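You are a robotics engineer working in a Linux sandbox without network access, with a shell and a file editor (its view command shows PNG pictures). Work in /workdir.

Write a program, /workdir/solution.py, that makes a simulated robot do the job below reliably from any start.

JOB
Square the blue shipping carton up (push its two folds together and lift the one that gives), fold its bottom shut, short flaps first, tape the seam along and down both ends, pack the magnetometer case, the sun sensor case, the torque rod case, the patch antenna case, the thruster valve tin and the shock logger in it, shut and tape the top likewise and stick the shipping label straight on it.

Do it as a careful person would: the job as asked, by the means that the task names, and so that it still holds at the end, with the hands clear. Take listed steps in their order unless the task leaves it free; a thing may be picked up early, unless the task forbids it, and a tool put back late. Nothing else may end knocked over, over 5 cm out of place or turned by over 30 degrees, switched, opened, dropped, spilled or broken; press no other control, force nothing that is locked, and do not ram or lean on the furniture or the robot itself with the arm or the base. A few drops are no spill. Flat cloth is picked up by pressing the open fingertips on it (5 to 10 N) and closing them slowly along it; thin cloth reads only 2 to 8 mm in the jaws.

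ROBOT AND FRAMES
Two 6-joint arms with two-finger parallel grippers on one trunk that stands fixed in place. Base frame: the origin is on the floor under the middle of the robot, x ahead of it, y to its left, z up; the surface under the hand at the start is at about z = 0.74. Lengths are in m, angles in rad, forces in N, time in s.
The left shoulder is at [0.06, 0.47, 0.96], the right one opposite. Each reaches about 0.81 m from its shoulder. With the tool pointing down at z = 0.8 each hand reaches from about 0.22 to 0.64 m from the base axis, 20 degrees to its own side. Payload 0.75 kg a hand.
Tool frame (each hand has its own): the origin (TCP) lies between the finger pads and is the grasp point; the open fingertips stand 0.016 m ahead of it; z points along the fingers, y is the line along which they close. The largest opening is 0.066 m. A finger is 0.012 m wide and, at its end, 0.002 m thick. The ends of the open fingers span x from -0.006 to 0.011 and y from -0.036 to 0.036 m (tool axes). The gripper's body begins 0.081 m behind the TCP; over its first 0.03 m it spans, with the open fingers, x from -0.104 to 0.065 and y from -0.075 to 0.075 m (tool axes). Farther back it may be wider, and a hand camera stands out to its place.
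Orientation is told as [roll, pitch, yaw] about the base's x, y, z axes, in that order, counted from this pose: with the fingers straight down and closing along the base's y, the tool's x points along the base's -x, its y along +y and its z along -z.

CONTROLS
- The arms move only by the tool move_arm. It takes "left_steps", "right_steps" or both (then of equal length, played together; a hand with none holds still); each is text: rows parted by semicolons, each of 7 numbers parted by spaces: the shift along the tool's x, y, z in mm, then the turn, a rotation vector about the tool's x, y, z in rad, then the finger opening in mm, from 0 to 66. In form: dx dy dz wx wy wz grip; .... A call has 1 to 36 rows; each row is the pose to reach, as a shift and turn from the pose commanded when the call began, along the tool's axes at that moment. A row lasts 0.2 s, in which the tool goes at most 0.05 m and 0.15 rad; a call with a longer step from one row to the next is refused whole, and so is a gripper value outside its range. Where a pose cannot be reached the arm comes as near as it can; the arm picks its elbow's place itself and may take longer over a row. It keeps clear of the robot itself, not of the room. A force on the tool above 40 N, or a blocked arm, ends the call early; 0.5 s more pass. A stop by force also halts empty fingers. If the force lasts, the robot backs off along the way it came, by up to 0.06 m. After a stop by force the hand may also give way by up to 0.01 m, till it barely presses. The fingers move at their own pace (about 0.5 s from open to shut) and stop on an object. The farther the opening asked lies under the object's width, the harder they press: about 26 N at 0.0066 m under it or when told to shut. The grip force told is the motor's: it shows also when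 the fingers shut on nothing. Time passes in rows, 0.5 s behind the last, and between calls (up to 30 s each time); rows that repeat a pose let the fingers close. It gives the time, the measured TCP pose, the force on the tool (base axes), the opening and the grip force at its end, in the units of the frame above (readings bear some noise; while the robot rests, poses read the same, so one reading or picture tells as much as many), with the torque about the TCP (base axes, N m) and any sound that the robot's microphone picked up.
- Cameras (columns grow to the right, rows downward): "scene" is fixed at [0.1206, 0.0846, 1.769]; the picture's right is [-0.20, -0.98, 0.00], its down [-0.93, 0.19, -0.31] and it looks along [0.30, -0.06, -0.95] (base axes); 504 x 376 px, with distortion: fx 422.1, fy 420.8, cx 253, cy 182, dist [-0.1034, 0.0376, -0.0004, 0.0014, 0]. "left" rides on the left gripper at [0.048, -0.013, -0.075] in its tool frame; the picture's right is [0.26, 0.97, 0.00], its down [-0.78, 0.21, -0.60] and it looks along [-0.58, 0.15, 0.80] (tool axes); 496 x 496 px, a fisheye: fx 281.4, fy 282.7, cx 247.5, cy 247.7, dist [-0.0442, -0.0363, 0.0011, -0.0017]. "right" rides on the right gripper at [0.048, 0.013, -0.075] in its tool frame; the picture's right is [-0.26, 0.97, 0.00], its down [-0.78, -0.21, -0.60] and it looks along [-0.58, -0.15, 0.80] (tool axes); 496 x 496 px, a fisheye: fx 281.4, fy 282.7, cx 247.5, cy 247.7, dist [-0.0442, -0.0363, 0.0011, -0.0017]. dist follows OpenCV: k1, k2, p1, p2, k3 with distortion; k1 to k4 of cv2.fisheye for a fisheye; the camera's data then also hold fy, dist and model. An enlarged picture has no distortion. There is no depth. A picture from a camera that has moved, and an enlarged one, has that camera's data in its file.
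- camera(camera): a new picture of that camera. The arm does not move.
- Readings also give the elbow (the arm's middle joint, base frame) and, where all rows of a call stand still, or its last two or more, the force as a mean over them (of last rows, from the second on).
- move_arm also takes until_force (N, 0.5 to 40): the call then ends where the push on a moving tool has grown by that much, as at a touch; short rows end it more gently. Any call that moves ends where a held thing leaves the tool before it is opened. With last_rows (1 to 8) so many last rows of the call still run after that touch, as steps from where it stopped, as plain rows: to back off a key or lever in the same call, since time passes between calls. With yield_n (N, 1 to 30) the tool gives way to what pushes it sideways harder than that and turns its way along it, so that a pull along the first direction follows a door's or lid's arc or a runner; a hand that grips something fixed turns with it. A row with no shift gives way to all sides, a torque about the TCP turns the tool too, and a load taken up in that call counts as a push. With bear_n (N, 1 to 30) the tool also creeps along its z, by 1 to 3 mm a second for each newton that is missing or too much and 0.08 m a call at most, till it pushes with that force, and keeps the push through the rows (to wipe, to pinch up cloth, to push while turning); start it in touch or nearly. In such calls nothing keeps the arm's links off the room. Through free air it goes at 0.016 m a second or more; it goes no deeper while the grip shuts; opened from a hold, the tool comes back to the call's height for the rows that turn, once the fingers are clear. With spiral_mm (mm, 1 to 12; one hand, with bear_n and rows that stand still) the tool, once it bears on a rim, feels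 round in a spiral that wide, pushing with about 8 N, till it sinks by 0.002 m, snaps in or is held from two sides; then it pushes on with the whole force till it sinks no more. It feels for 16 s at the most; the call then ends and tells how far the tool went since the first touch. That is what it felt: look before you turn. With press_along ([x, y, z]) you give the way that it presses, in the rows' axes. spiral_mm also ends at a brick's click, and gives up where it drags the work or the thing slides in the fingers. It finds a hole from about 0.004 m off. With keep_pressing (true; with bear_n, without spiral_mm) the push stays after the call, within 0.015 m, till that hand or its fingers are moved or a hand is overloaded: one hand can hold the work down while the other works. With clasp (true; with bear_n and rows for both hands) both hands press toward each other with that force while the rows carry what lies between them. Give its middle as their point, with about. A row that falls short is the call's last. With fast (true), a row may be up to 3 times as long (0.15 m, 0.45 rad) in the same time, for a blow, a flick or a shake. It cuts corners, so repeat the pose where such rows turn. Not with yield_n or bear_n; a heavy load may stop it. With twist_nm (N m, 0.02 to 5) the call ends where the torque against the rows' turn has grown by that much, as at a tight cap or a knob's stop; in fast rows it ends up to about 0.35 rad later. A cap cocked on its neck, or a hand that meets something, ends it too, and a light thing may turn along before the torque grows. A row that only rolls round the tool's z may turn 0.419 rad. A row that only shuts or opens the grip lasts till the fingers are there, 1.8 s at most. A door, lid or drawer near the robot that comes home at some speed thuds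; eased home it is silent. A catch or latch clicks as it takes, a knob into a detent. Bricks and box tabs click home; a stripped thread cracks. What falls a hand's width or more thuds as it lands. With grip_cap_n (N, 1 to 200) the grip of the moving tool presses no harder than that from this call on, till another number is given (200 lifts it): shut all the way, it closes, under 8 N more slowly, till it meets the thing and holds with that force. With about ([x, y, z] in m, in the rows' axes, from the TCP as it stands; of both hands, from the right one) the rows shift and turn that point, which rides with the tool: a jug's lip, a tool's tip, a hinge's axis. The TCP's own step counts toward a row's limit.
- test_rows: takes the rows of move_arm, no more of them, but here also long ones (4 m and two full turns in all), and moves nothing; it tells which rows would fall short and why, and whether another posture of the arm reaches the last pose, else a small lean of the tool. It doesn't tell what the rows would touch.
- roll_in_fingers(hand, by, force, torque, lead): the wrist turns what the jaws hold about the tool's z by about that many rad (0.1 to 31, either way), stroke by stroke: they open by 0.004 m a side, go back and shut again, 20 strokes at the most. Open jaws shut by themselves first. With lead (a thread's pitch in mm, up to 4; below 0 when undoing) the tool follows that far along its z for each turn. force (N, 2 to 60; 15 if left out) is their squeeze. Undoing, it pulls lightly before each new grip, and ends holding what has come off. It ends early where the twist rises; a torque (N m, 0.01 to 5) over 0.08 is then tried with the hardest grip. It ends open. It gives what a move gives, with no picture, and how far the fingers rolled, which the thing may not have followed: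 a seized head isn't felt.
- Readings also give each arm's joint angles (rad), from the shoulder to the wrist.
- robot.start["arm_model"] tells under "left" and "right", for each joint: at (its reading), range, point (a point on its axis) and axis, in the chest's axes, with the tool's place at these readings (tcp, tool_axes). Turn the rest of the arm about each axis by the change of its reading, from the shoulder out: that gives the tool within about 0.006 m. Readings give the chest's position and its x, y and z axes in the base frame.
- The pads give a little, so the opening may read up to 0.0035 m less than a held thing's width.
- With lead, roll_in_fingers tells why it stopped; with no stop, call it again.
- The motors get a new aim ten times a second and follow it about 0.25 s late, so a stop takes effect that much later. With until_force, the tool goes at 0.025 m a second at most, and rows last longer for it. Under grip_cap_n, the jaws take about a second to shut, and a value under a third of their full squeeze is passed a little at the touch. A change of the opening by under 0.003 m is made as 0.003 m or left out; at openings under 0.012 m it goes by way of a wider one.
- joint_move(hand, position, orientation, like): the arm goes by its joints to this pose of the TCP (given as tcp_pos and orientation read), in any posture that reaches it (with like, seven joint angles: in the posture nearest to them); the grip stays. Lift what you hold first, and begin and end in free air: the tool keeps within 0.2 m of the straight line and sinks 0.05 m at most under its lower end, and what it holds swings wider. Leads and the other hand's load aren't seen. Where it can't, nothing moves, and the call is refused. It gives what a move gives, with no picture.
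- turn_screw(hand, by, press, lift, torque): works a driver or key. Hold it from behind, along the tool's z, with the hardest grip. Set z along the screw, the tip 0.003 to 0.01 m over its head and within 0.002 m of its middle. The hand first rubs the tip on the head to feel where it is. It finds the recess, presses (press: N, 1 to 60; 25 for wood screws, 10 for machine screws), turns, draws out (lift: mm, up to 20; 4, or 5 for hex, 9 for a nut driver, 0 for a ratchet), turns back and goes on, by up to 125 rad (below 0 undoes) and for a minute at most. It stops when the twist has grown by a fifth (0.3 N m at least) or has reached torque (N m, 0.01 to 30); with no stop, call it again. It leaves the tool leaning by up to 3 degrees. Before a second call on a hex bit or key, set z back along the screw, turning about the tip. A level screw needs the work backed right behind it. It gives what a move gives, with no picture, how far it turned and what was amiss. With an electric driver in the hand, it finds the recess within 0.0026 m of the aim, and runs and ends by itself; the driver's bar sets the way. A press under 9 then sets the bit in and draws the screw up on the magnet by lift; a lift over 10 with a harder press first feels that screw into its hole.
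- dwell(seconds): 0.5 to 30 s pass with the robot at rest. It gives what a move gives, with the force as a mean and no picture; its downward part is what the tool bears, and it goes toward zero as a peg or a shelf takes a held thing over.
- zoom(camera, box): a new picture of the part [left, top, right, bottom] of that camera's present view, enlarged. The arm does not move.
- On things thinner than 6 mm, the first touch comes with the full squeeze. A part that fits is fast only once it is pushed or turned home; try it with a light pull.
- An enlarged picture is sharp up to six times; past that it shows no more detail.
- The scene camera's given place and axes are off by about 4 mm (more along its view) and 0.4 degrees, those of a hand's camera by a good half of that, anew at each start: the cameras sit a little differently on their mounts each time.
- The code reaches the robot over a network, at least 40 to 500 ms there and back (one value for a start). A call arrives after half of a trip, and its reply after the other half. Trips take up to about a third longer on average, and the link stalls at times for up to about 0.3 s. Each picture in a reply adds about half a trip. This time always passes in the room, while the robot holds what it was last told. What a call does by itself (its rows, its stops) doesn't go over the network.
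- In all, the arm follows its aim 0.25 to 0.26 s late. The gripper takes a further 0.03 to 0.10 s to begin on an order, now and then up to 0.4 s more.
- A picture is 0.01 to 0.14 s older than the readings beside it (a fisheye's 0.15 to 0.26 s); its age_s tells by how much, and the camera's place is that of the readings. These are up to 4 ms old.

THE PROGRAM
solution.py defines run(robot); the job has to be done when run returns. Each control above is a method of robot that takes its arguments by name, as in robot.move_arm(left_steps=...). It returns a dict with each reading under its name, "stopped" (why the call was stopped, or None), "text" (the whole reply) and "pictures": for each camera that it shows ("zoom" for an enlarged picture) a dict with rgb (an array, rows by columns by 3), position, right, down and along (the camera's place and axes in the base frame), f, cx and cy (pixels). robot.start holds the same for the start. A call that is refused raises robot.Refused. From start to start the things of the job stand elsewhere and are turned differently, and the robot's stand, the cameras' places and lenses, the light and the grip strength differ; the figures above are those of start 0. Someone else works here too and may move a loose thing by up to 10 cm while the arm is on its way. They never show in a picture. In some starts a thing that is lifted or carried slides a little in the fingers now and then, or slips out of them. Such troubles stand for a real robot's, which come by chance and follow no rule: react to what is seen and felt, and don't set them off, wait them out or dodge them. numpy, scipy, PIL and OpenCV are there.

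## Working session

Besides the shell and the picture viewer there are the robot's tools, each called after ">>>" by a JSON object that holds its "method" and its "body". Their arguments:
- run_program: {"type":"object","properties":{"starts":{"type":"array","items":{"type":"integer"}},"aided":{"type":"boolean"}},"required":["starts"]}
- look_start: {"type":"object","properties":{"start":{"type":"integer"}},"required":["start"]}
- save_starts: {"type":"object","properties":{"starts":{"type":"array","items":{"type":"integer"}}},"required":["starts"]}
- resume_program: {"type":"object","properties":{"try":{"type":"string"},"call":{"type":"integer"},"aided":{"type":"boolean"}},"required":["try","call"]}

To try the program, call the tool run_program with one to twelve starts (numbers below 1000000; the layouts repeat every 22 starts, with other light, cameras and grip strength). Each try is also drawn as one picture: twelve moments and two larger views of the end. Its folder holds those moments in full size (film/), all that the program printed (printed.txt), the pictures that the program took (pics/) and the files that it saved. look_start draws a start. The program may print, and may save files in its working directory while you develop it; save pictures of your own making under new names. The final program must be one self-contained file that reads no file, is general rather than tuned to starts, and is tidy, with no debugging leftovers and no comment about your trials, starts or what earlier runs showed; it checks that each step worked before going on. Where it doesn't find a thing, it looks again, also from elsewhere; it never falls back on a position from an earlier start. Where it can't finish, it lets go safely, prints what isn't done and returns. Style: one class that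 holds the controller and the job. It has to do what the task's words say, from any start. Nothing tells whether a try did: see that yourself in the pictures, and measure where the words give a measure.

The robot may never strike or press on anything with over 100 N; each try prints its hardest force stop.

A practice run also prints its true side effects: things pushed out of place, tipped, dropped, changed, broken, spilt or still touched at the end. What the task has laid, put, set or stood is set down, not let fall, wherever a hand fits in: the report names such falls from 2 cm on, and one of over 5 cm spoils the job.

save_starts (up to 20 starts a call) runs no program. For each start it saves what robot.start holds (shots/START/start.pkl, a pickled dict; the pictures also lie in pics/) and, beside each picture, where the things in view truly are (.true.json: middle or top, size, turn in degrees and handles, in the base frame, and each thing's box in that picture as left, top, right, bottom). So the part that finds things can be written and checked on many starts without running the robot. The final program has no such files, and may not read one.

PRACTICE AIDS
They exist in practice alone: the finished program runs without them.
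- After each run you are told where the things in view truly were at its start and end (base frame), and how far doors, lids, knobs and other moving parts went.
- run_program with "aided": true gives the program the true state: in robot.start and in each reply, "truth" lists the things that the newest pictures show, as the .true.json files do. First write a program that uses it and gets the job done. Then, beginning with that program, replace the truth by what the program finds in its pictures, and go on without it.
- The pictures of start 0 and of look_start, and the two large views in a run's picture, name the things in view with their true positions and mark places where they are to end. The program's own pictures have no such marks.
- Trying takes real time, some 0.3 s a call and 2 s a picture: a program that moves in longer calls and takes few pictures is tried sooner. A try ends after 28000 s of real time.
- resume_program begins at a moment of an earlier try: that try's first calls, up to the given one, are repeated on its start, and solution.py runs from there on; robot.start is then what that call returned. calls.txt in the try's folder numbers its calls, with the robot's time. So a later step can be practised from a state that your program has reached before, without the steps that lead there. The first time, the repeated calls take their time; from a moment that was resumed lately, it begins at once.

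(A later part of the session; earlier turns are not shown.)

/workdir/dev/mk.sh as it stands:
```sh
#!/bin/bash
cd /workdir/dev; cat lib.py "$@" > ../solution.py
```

```bash
cd /workdir/src; ls -la . old ../dev; wc -l *.py; cat mk.sh; cat 00_head.py
```

```text
.:
total 100
drwxr-xr-x 3 agent agent  4096 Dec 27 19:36 .
drwxr-xr-x 8 agent agent  4096 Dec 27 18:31 ..
-rw-r--r-- 1 agent agent  7077 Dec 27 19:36 00_head.py
-rw-r--r-- 1 agent agent  5309 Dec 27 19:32 05_shapes.py
-rw-r--r-- 1 agent agent  9784 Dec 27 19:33 10_sight.py
-rw-r--r-- 1 agent agent 10552 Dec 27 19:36 30_motion.py
-rw-r--r-- 1 agent agent 13188 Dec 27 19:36 40_seeing.py
-rw-r--r-- 1 agent agent  6091 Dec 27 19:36 50_square.py
-rw-r--r-- 1 agent agent  4603 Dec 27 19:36 dev.py
-rwxr-xr-x 1 agent agent  2637 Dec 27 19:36 dry.py
-rwxr-xr-x 1 agent agent    78 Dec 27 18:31 mk.sh
drwxr-xr-x 2 agent agent  4096 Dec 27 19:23 old
-rw-r--r-- 1 agent agent   283 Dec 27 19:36 y.py
-rw-r--r-- 1 agent agent  1376 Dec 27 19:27 y0.py

../dev:
total 140
drwxr-xr-x 2 agent agent  4096 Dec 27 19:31 .
drwxr-xr-x 8 agent agent  4096 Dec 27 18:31 ..
-rw-r--r-- 1 agent agent  1853 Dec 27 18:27 cal1.py
-rw-r--r-- 1 agent agent   930 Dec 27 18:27 cal2.py
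-rw-r--r-- 1 agent agent  1182 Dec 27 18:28 cal3.py
-rw-r--r-- 1 agent agent  2123 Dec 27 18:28 cal4.py
-rw-r--r-- 1 agent agent  1174 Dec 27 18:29 cal5.py
-rw-r--r-- 1 agent agent   412 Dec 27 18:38 cal6.py
-rwxr-xr-x 1 agent agent  2662 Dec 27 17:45 dry.py
-rw-r--r-- 1 agent agent   758 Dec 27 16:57 e1.py
-rw-r--r-- 1 agent agent   706 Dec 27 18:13 e10.py
-rw-r--r-- 1 agent agent  1345 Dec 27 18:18 e11.py
-rw-r--r-- 1 agent agent  1429 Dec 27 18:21 e12.py
-rw-r--r-- 1 agent agent  2262 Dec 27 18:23 e13.py
-rw-r--r-- 1 agent agent   982 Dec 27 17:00 e2.py
-rw-r--r-- 1 agent agent   979 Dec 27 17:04 e3.py
-rw-r--r-- 1 agent agent  1242 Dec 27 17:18 e4.py
-rw-r--r-- 1 agent agent   985 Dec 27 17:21 e5.py
-rw-r--r-- 1 agent agent  1433 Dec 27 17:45 e6.py
-rw-r--r-- 1 agent agent  1570 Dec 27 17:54 e7.py
-rw-r--r-- 1 agent agent   517 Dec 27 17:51 e8.py
-rw-r--r-- 1 agent agent  2088 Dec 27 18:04 e9.py
-rw-r--r-- 1 agent agent   932 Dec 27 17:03 fit1.py
-rw-r--r-- 1 agent agent  1947 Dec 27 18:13 flaps.py
-rwxr-xr-x 1 agent agent   199 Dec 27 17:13 last.sh
-rw-r--r-- 1 agent agent   900 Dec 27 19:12 lay.py
-rw-r--r-- 1 agent agent 12544 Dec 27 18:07 lib.py
-rwxr-xr-x 1 agent agent    62 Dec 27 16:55 mk.sh
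-rwxr-xr-x 1 agent agent   583 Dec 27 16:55 mont.py
-rw-r--r-- 1 agent agent  1452 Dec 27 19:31 off.py
-rw-r--r-- 1 agent agent  5390 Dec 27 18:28 vis.py

old:
total 52
drwxr-xr-x 2 agent agent 4096 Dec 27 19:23 .
drwxr-xr-x 3 agent agent 4096 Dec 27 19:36 ..
-rw-r--r-- 1 agent agent 1961 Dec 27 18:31 x1.py
-rw-r--r-- 1 agent agent 1717 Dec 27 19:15 x10.py
-rw-r--r-- 1 agent agent 1151 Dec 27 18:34 x2.py
-rw-r--r-- 1 agent agent 1179 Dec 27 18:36 x3.py
-rw-r--r-- 1 agent agent 1440 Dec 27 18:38 x4.py
-rw-r--r-- 1 agent agent 1146 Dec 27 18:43 x5.py
-rw-r--r-- 1 agent agent  610 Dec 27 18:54 x6.py
-rw-r--r-- 1 agent agent 1833 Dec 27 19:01 x7.py
-rw-r--r-- 1 agent agent 2146 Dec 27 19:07 x8.py
-rw-r--r-- 1 agent agent 1182 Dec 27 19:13 x9.py
-rw-r--r-- 1 agent agent  165 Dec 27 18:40 xg.py
  203 00_head.py
  109 05_shapes.py
  183 10_sight.py
  214 30_motion.py
  221 40_seeing.py
  111 50_square.py
   70 dev.py
   37 dry.py
    5 y.py
   17 y0.py
 1170 total
#!/bin/bash
cd /workdir/src; cat [0-8][0-9]_*.py dev.py "$@" > ../solution.py
"""Square up, tape, pack and label a shipping carton with two arms.

Poses are 4 x 4 matrices in the base frame. A hand's pose is that of the point between its fingertips.
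"""
import itertools
import math

import cv2
import numpy as np
from scipy.sparse.csgraph import dijkstra
from scipy.spatial.distance import cdist
from scipy.spatial.transform import Rotation

LEFT, RIGHT = HANDS = ("left", "right")
OTHER = {LEFT: RIGHT, RIGHT: LEFT}
UP = np.array([0.0, 0.0, 1.0])
TABLE = 0.74
rad = math.radians


class Failed(Exception):
    """A step of the job could not be done."""


# ---------------------------------------------------------------- geometry

def vec(*values):
    return np.array(values, float)


def unit(v):
    return np.asarray(v, float) / np.linalg.norm(v, axis=-1, keepdims=True)


def heading(angle):
    return vec(math.cos(angle), math.sin(angle), 0)


def azimuth(v):
    return math.atan2(v[1], v[0])


def wrap(angle, period=2 * math.pi):
    return (angle + period / 2) % period - period / 2


def rot(rotvec):
    return cv2.Rodrigues(np.asarray(rotvec, float))[0]


def rotvec(R):
    return Rotation.from_matrix(R).as_rotvec()


def pose(p=(0, 0, 0), R=None):
    T = np.eye(4)
    T[:3, 3] = p
    if R is not None:
        T[:3, :3] = R
    return T


def facing(p, z, x=None, y=None):
    """The pose at p with this z axis and with its x or y axis as near as can be to the one given."""
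    z = unit(z)
    x = unit(np.cross(y if x is None else np.cross(z, x), z))
    return pose(p, np.column_stack([x, np.cross(z, x), z]))


def upright(p, yaw):
    return pose(p, rot(UP * yaw))


def apply(T, points):
    return np.asarray(points, float) @ T[:3, :3].T + T[:3, 3]


def inverse(T):
    return pose(-T[:3, :3].T @ T[:3, 3], T[:3, :3].T)


def shifted(T, by):
    return pose(by) @ T


def backed(T, by):
    """The hand pose drawn back along its fingers."""
    return T @ pose((0, 0, -by))


def turned(T, by, about):
    R = rot(by)
    return pose(about - R @ about, R) @ T


def blend(A, B, t):
    return pose(A[:3, 3] + (B[:3, 3] - A[:3, 3]) * t, A[:3, :3] @ rot(rotvec(A[:3, :3].T @ B[:3, :3]) * t))


def pointing(p, toward, tilt, **axis):
    """A hand at p whose fingers point down, but tilted by so many degrees toward a level direction."""
    return facing(p, toward * math.sin(rad(tilt)) - UP * math.cos(rad(tilt)), **axis)


def apart(A, B):
    """Distance and angle between two poses."""
    return np.linalg.norm(B[:3, 3] - A[:3, 3]), np.linalg.norm(rotvec(A[:3, :3].T @ B[:3, :3]))


# ---------------------------------------------------------------- the arms
# Joints: azimuth, shoulder, elbow, forearm roll, wrist bend, tool roll; right-handed on both arms.

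SHOULDER = {LEFT: vec(0.06, 0.47, 0.96), RIGHT: vec(0.06, -0.47, 0.96)}
JOINT_SIGN = {LEFT: vec(-1, 1, 1, -1, 1, -1), RIGHT: np.ones(6)}
JOINT_LOW = vec(-3.054, -1.815, 0.035, -3.054, -1.833, -3.054)
JOINT_HIGH = vec(3.054, 1.222, 3.107, 3.054, 2.199, 3.054)
PARK = {LEFT: vec(1, -0.75, 2.2, 0, 1.55, 0), RIGHT: vec(-1, -0.75, 2.2, 0, 1.55, 0)}
SWING = vec(0.5, 0.5, 0.4, 0.2, 0.2, 0.15)  # about how far each joint moves the hand, in m a rad
UPPER_ARM, FOREARM, HAND, TIP = vec(0.06, 0, 0.3), 0.3, 0.2157, 0.016
FINGERS_DOWN = np.diag([-1.0, 1.0, -1.0])
OPEN = 0.066
COMPLIANCE = vec(0, 0.0049, 0.0105, 0, 0, 0)
NO_LOAD = (0, (0, 0, 0))


def chain(hand, q):
    """The fingertip pose, and a point on and the axis of each joint."""
    R, frames = np.eye(3), []
    for angle, axis in zip(q, np.eye(3)[[2, 1, 1, 2, 1, 2]]):
        R = R @ rot(axis * angle)
        frames.append((R, R @ axis))
    elbow = SHOULDER[hand] + frames[1][0] @ UPPER_ARM
    wrist = elbow + frames[2][0][:, 2] * FOREARM
    points = np.array([SHOULDER[hand], SHOULDER[hand], elbow, wrist, wrist, wrist])
    return pose(wrist + R[:, 2] * HAND, R), points, np.array([axis for _, axis in frames])


def forward(hand, q):
    return chain(hand, q)[0]


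def joint_room(q):
    return min((q - JOINT_LOW).min(), (JOINT_HIGH - q).min())


def spare_reach(hand, T):
    return np.linalg.norm(UPPER_ARM) + FOREARM - math.dist(backed(T, HAND)[:3, 3], SHOULDER[hand])


def postures(hand, T):
    """The two sets of joint angles that give a fingertip pose, or none if it is too far or too near."""
    w = backed(T, HAND)[:3, 3] - SHOULDER[hand]
    d, upper, crank = np.linalg.norm(w), np.linalg.norm(UPPER_ARM), math.atan2(UPPER_ARM[0], UPPER_ARM[2])
    if not 0.1 < d < upper + FOREARM - 0.003:
        return []
    shoulder = math.atan2(math.hypot(w[0], w[1]), w[2]) - crank
    shoulder -= math.acos((upper ** 2 + d ** 2 - FOREARM ** 2) / (2 * upper * d))
    elbow = math.pi + crank - math.acos((upper ** 2 + FOREARM ** 2 - d ** 2) / (2 * upper * FOREARM))
    M = (rot(UP * azimuth(w)) @ rot((0, shoulder + elbow, 0))).T @ T[:3, :3]
    q = vec(azimuth(w), shoulder, elbow, math.atan2(M[1, 2], M[0, 2]), math.acos(np.clip(M[2, 2], -1, 1)),
            math.atan2(M[2, 1], -M[2, 0]))
    return sorted([q, wrap(q * vec(1, 1, 1, 1, -1, 1) + vec(0, 0, 0, math.pi, 0, math.pi))], key=lambda q: abs(q[3]))


def solve(hand, T, near=None):
    """Joint angles within their limits for a fingertip pose, nearest to the ones given, or None."""
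    if near is None:
        return next((q for q in postures(hand, T) if joint_room(q) > 0.12), None)
    q = min((near + wrap(q - near) for q in postures(hand, T)), key=lambda q: np.abs(q - near).sum(), default=None)
    return q if q is not None and joint_room(q) > 0.03 else None


def rehearse(hand, poses, gap=None, start=None):
    """How easily an arm follows poses, from 0 (not at all) to 1, and the joint angles to begin with.

    What counts is the least of its room in the joints, its spare reach, the bend of its wrist and its gap to things.
    """
    best = 0, None
    for q in postures(hand, poses[0]) if start is None else [start]:
        first, ease = q, 1 - 0.01 * np.abs(q[3::2]).sum()
        for T in poses:
            q = solve(hand, T, q)
            if q is None:
                break
            ease = min(ease, joint_room(q) / 0.3, spare_reach(hand, T) / 0.04, abs(q[4]) / 0.3, gap(q) / 0.02 if gap else 1)
            if ease <= best[0]:
                break
        else:
            best = ease, first
    return best


def drag(hand, q, side, load):
    """How far each motor's aim has to lead its joint to bear the arm's weight and a load, and to beat friction."""
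    T, points, axes = chain(hand, q)
    masses = (((points[1] + points[2]) / 2, 1.2, 2), ((points[2] + points[3]) / 2, 0.9, 3), (points[3], 0.5, 4),
              (apply(T, (-0.01, 0, 0.08 - HAND)), 0.9, 6))
    weight = sum((np.cross(at - points, -9.81 * mass * UP) * axes).sum(1) * (np.arange(6) < borne_by)
                 for at, mass, borne_by in masses)
    carried = (np.cross(apply(T, load[1]) - points, -9.81 * load[0] * UP) * axes).sum(1)
    friction = vec(4.2, 10 + 0.85 * abs(weight[1]) + 2.5 * abs(carried[1]), 11.3, 6, 6, 6)
    return (friction * side - vec(0, 2.45, 0.85, 12, 10, 0) * weight) / 1000 - COMPLIANCE * carried
```

```bash
cd /workdir/src; cat 05_shapes.py 10_sight.py
```

```text
# ---------------------------------------------------------------- shapes
# The robot is a set of balls (x, y, z, radius). A thing is a set of boxes, each its middle and three half edges.

CORNERS = np.array([(x, y, z) for x in (-1, 1) for y in (-1, 1) for z in (-1, 1)])
EDGES = np.array([(a, b) for a in range(8) for b in range(a) if a ^ b in (1, 2, 4)])


def beads(*capsules):
    """Balls strung closely along capsules that are given as (from, to, radius)."""
    return np.array([[*p, r] for a, b, r in capsules
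                     for p in np.linspace(a, b, 1 + math.ceil(math.dist(a, b) / max(r, 0.012)))])


def box(middle, size):
    return np.array([[middle, *np.diag(size) / 2]], float)


def placed(T, boxes):
    return np.concatenate([apply(T, boxes[:, :1]), boxes[:, 1:] @ T[:3, :3].T], axis=1)


def drum(middle, radius, height, sides=24):
    slat = box((0, 0, 0), (2 * radius * math.cos(math.pi / sides / 2), 2 * math.pi * radius / sides, height))
    return np.vstack([placed(upright(middle, 2 * math.pi * k / sides), slat) for k in range(sides // 2)])


def corners(boxes):
    return boxes[:, :1] + CORNERS @ boxes[:, 1:]


def balls_round(boxes, radius=0.012):
    """Balls along the edges of boxes."""
    return beads(*[(a, b, radius) for a, b in corners(boxes)[:, EDGES].reshape(-1, 2, 3)]) * (1, 1, 1, 0.3)


def clearance(balls, boxes):
    half = np.linalg.norm(boxes[:, 1:], axis=2)
    axes = boxes[:, 1:] / half[..., None]
    local = (balls[:, :3] @ axes.reshape(-1, 3).T).reshape(len(balls), -1, 3) - (axes * boxes[:, :1]).sum(2)
    return (np.linalg.norm(np.maximum(np.abs(local) - half, 0), axis=2) - balls[:, 3:]).min()


FINGER = beads(((0.002, 0.001, -0.006), (-0.018, 0.01, -0.05), 0.007),
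               ((0.002, 0.001, -0.006), (0.01, 0.01, -0.05), 0.007),
               ((-0.018, 0.01, -0.05), (-0.028, 0.018, -0.085), 0.012),
               ((0.01, 0.01, -0.05), (0.012, 0.018, -0.085), 0.012))
PALM = beads(((-0.022, -0.06, -0.112), (-0.022, 0.06, -0.112), 0.015),
             ((0.01, -0.06, -0.112), (0.01, 0.06, -0.112), 0.015),
             ((-0.004, 0, -0.135), (0, 0, -0.2), 0.04),
             ((-0.04, 0, -0.145), (-0.086, 0, -0.13), 0.03),
             ((0.03, 0, -0.115), (0.05, 0, -0.098), 0.016))


def finger_balls(opening):
    finger = FINGER + (0, opening / 2, 0, 0)
    return np.vstack([finger, finger * (1, -1, 1, 1)])


def arm_balls(hand, q, opening, *held):
    """The fingers, the rest of the gripper, what it holds, and the arm."""
    T, (shoulder, _, elbow, wrist, _, _), _ = chain(hand, q)
    near = np.vstack([finger_balls(opening), PALM, *held])
    links = np.vstack([np.linspace(shoulder, elbow, 7), np.linspace(elbow, wrist, 9)])
    return np.vstack([np.c_[apply(T, near[:, :3]), near[:, 3]], np.c_[links, [0.06] * 8 + [0.04] * 8]])


# The carton's frame lies in its middle, x along its length and z toward the flaps that are worked on.
# Its sides are counted from the long one at -y, anticlockwise. Flaps are at 0 when straight and at 90 degrees when shut.
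CARD, LENGTH, WIDTH, FLAP = 0.0035, 0.24, 0.17, 0.0855
HINGE, SLOT = (0.0505, 0.047), (0.0024, 0.004)
SQUARE = rad(90)


def carton_boxes(shear, upper, lower):
    side = WIDTH * heading(shear)
    nooks = np.array([vec(x * LENGTH, 0, 0) + y * side for x, y in ((-1, -1), (1, -1), (1, 1), (-1, 1))]) / 2
    boxes = []
    for i, (a, b) in enumerate(zip(nooks, np.roll(nooks, -1, 0))):
        along = unit(b - a)
        out = vec(along[1], -along[0], 0)
        middle = (a + b + out * CARD) / 2
        boxes.append([middle, (b - a) / 2 + along * 0.001, UP * HINGE[i % 2], out * CARD / 2])
        for z, angle in ((UP, upper[i]), (-UP, lower)):
            flap = (z * math.cos(angle) - out * math.sin(angle)) * FLAP / 2
            boxes.append([middle + z * HINGE[i % 2] + flap, (b - a) / 2 - along * SLOT[i % 2], flap,
                          (out * math.cos(angle) + z * math.sin(angle)) * CARD / 2])
    return np.array(boxes)


CARTON, GUN, LABEL = "carton", "tape gun", "shipping label"
ITEMS = {"magnetometer case": (0.075, 0.05, 0.028), "sun sensor case": (0.07, 0.045, 0.026),
         "torque rod case": (0.1, 0.028, 0.028), "patch antenna case": (0.055, 0.052, 0.022),
         "thruster valve tin": (0.048, 0.048, 0.032), "shock logger": (0.06, 0.036, 0.02)}
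MAGNETOMETER, SUN_SENSOR, ROD, ANTENNA, TIN, LOGGER = ITEMS
ROLLER = vec(0.141, -0.049, 0)
SHAPES = {name: box((0, 0, 0), size) for name, size in ITEMS.items()}
SHAPES[TIN] = drum((0, 0, 0), ITEMS[TIN][0] / 2, ITEMS[TIN][2])
SHAPES[LABEL] = box((0, 0, 0), (0.114, 0.076, 0.0004))
SHAPES[GUN] = np.vstack([box((-0.0866, -0.017, 0.001), (0.13, 0.0185, 0.03)), drum((0.037, 0.01, 0), 0.053, 0.0535),
                         drum(ROLLER, 0.0115, 0.0565, 8),
                         placed(upright((0.092, 0.016, 0), rad(-61)), box((0, 0, 0), (0.078, 0.001, 0.053))),
                         placed(upright((0.13, -0.029, 0), rad(-29)), box((0, 0, 0), (0.045, 0.001, 0.053)))])
LID = drum((0, 0, ITEMS[TIN][2] / 2 - 0.0005), ITEMS[TIN][0] / 2, 0.001)
HEIGHTS = {GUN: 0.029, LABEL: 0.075, **{name: size[2] / 2 for name, size in ITEMS.items()}}
FEEDER = box((0.028, 0, -0.039), (0.125, 0.125, 0.074))
PLATFORM = box((-0.12, 0, 0.533), (0.6, 1.4, 0.6))
WORKTOP = ((0.2, -0.72), (0.85, 0.72))


# ---------------------------------------------------------------- pictures
# A view is an enlarged picture, which has no distortion: rgb, the camera's pose, its focal length and its centre.

def camera_pose(picture):
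    return pose(picture["position"], np.column_stack([picture[axis] for axis in ("right", "down", "along")]))


def project(view, points):
    p = apply(inverse(view["pose"]), points)
    return view["centre"] + view["f"] * p[..., :2] / np.maximum(p[..., 2:], 0.004)


def on_level(view, pixels, z):
    rays = np.c_[(np.reshape(pixels, (-1, 2)) - view["centre"]) / view["f"], np.ones(np.size(pixels) // 2)]
    rays, eye = rays @ view["pose"][:3, :3].T, view["pose"][:3, 3]
    return eye + rays * (z - eye[2]) / rays[:, 2:]


def lens_pixels(lens, p):
    """Where points, given in a camera's own axes, lie in its plain picture."""
    off = np.linalg.norm(p[:, :2], axis=1, keepdims=True) + 1e-9
    r = np.minimum(np.arctan2(off, p[:, 2:]), 1.1)
    if lens.get("model") != "fisheye":
        r = np.tan(r)
    k1, k2 = lens.get("dist", (0, 0))[:2]
    return vec(lens["cx"], lens["cy"]) + lens["f"] * p[:, :2] / off * r * (1 + k1 * r ** 2 + k2 * r ** 4)


def sample(image, pixels):
    at = np.asarray(pixels, np.float32).reshape(-1, pixels.shape[-2], 2)
    values = cv2.remap(image, at, None, cv2.INTER_LINEAR, borderMode=cv2.BORDER_REPLICATE)
    return values.reshape(pixels.shape[:-1] + image.shape[2:])


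def filled(shape, outlines):
    mask = np.zeros(shape, np.uint8)
    for outline in np.clip(outlines, -8000, 8000):
        cv2.fillConvexPoly(mask, cv2.convexHull(np.round(outline * 8).astype(np.int32)), 255, shift=3)
    return mask


def silhouette(view, boxes):
    points = corners(boxes)
    ahead = (apply(inverse(view["pose"]), points)[..., 2] > 0.01).sum(1) >= 4
    return filled(view["rgb"].shape[:2], project(view, points[ahead]))


def rim(view, boxes, count=140):
    """Points on the outline of boxes: their edges, their shares along these, and the outward normals in the picture."""
    mask = silhouette(view, boxes)
    contours = cv2.findContours(mask, cv2.RETR_LIST, cv2.CHAIN_APPROX_NONE)[0]
    pixels = np.vstack([c[:, 0] for c in contours] + [np.zeros((2, 2))])
    pixels = pixels[::1 + len(pixels) // count]
    ends = corners(boxes)[:, EDGES].reshape(-1, 2, 3)
    a, b = project(view, ends).transpose(1, 0, 2)
    share = np.clip(((pixels[:, None] - a) * (b - a)).sum(2) / (((b - a) ** 2).sum(1) + 1e-9), 0, 1)
    miss = np.linalg.norm(a + share[..., None] * (b - a) - pixels[:, None], axis=2)
    edge = miss.argmin(1)
    share = share[np.arange(len(edge)), edge]
    normal = unit((b - a)[edge, ::-1] * (1, -1) + 1e-9)
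    across = sample(mask, pixels[:, None] + normal[:, None] * vec(-5, -2.5, 2.5, 5)[:, None]) > 127
    good = (across[:, :2] != across[:, 2:][:, ::-1]).all(1) & (across[:, 0] == across[:, 1]) & (miss.min(1) < 1.5)
    near, far = np.maximum(apply(inverse(view["pose"]), ends[edge])[..., 2].T, 0.004)
    share = share * near / (share * near + (1 - share) * far)
    return edge[good], share[good, None], (normal * np.where(across[:, :1], 1, -1))[good]


def rim_points(boxes, edge, share):
    ends = corners(boxes)[:, EDGES].reshape(-1, 2, 3)[edge]
    return ends[:, 0] * (1 - share) + ends[:, 1] * share


def find_edges(view, likeness, pixels, normals, reach):
    """How far along its normal each pixel is from where the likeness ends (or nan), and whether that place is in sight."""
    step = np.maximum(reach / 10, 1)
    t = np.arange(-14, 15)
    at = pixels[:, None] + normals[:, None] * (step[:, None] * t)[..., None]
    like, colour = sample(likeness, at), sample(view["rgb"].astype(np.float32), at)
    hidden = (sample(view["hidden"], at) > 0) | (at < 1).any(2) | (at > np.subtract(likeness.shape[::-1], 2)).any(2)
    k, rows = np.arange(4, len(t) - 4), np.arange(len(pixels))
    blind = hidden[:, k - 3] | hidden[:, k] | hidden[:, k + 3]
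    drop = np.where(blind, 0, sum(like[:, k - j] - like[:, k + j] for j in (1, 2, 3)) / 3)
    best = (drop - 0.25 * np.abs(t[k]) * (step / reach)[:, None]).argmax(1)
    strip = colour[rows[:, None], k[best, None] + np.arange(-4, 5)]
    inner, outer = strip[:, :2].mean(1, keepdims=True), strip[:, -2:].mean(1, keepdims=True)
    cover = ((strip[:, 2:7] - outer) * (inner - outer)).sum(2) / (((inner - outer) ** 2).sum(2) + 1)
    offset = (t[k[best]] - 2.5 + np.clip(cover, 0, 1).sum(1)) * step
    return np.where(drop[rows, best] > 0.4, offset, np.nan), ~blind[:, len(k) // 2]


HUES = {CARTON: (210, 25), GUN: (15, 30), MAGNETOMETER: (137, 30), SUN_SENSOR: (48, 12), ROD: (260, 25), LOGGER: (23, 13)}


def likeness(name, rgb):
    """How much each pixel looks like a thing, from 0 to 1. Colours are taken relative to the light table."""
    image = cv2.GaussianBlur(rgb.astype(np.float32), (0, 0), 0.7)
    plain = image[np.ptp(image, axis=2) < 0.25 * image.max(2)]
    if len(plain) > 1000:
        image = image * 160 / np.percentile(plain, 75, axis=0).astype(np.float32)
    hue, saturation, value = cv2.split(cv2.cvtColor(image / 160, cv2.COLOR_RGB2HSV))
    if name == TIN:
        return np.clip((0.75 - value) / 0.22, 0, 1) * np.clip((0.25 - saturation) / 0.1, 0, 1) * (value > 0.28)
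    if name == LABEL:
        return np.clip((image.min(2) / 160 - 0.4) / 0.45, 0, 1)
    saturation *= value / (value + 0.08)
    vivid, dark = np.clip((saturation - 0.15) / 0.2, 0, 1), np.clip((0.55 - value) / 0.25, 0, 1)
    own = dark * (value < 0.3) * (1 - vivid)
    if name != ANTENNA:
        own = vivid * np.clip((HUES[name][1] - np.abs(wrap(hue - HUES[name][0], 360))) / 5, 0, 1)
    if name in ITEMS:
        return np.maximum(vivid, dark) * (cv2.dilate(cv2.blur(own, (2, 2)), None, iterations=5) > 0.3)
    return np.maximum(own, dark * (1 - vivid)) if name == GUN else own


def around(point, reach):
    return np.array([point[:2] - reach, point[:2] + reach])


def level_grid(low, high, cell, z):
    x, y = np.meshgrid(*[np.arange(a, b, cell) for a, b in zip(low, high)])
    return np.stack([x, y, np.full_like(x, z)], axis=2)


def likely_places(view, like, boxes, middle, area, turns):
    """The best few (score, x, y, turn) in an area at which the outline of boxes, turned about a middle, would match a view."""
    size = np.linalg.norm(corners(boxes) - middle, axis=2).max()
    cell = max(0.0015, size / 60)
    half = int(1.6 * size / cell) + 5
    grid = level_grid(area[0] - half * cell, area[1] + half * cell, cell, middle[2])
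    pixels = project(view, grid)
    level = sample(like, pixels) * (sample(view["hidden"], pixels) == 0)
    ray = grid.mean((0, 1)) - view["pose"][:3, 3]
    scores = []
    for turn in turns:
        points = (corners(boxes) - middle) @ rot(UP * turn).T
        mask = filled((2 * half + 1,) * 2, (points - points[..., 2:] * ray / ray[2])[..., :2] / cell + half) // 255
        inner, outer = mask - cv2.erode(mask, None, iterations=3), cv2.dilate(mask, None, iterations=4) - mask
        scores.append(cv2.filter2D(level, -1, inner / inner.sum() - outer / outer.sum())[half:-half, half:-half])
    best, places = np.max(scores, axis=0), []
    while len(places) < 3 and best.max() > 0.12:
        row, column = np.unravel_index(best.argmax(), best.shape)
        turn = turns[np.argmax([score[row, column] for score in scores])]
        places.append((best[row, column], *grid[row + half, column + half, :2], turn))
        cv2.circle(best, (int(column), int(row)), half // 2, 0, -1)
    return places


def table_edge(view):
    """The x of the table's near edge: the last place, going away from the robot, where the level grows much lighter."""
    grid = level_grid((0.12, -0.45), (0.4, 0.45), 0.002, TABLE)
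    light = sample(view["rgb"].max(2).astype(np.float32), project(view, grid))
    rise = np.median(light[:, 5:] - light[:, :-5], axis=0) / np.median(light[:, -20:])
    return grid[0, 2 + np.flatnonzero(rise >= min(0.1, rise.max()))[-1], 0]


def board_foot(view, others):
    """The pose of the foot of the board with the instructions: the nearest long dark line behind the things."""
    grid = level_grid((0.5, -0.55), (0.95, 0.55), 0.002, TABLE)
    pixels = project(view, grid)
    lines = cv2.morphologyEx(sample(view["rgb"].max(2), pixels), cv2.MORPH_BLACKHAT, np.ones((1, 7), np.uint8))
    lines = np.minimum(lines, 12) * (cv2.dilate(sample(silhouette(view, others), pixels), None, iterations=4) == 0)
    turns, scores = np.radians(np.arange(-30, 31)), []
    for turn in turns:
        line = filled((201, 201), [100 + np.outer((-95, 95), heading(turn + SQUARE)[:2])])
        scores.append(cv2.filter2D(lines.astype(np.float32), -1, line / line.sum(), borderType=cv2.BORDER_CONSTANT))
    turn, row, column = np.unravel_index(np.argmax(scores), np.shape(scores))
    column = np.flatnonzero(scores[turn][row] > 0.6 * np.max(scores))[0]
    return upright(grid[row, column], turns[turn])


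# What is estimated on the way: each arm's zero points and the play in its joints, each camera's shift and turn on
# its mount, each thing's shift and turn from where it was taken to be, and the carton's shear and upper flaps.
SCENE, FOLDS = "scene", "folds"
SPREADS = {FOLDS: np.ones(5), ("mount", SCENE): vec(0.003, 0.003, 0.006, 0.005, 0.005, 0.005),
           **{("mount", hand): vec(0.0015, 0.0015, 0.0015, 0.003, 0.003, 0.003) for hand in HANDS},
           **{("zero", hand): vec(0.015, 0.012, 0.012, 0.045, 0.04, 0.04) for hand in HANDS},
           **{("play", hand): vec(0.003, 0.003, 0.003, 0.005, 0.005, 0.005) for hand in HANDS},
           **{name: np.ones(6) for name in (CARTON, *SHAPES)}}
PART = {key: slice(end - len(spread), end)
        for (key, spread), end in zip(SPREADS.items(), np.cumsum([len(s) for s in SPREADS.values()]))}
EXACT = 1e-4
```

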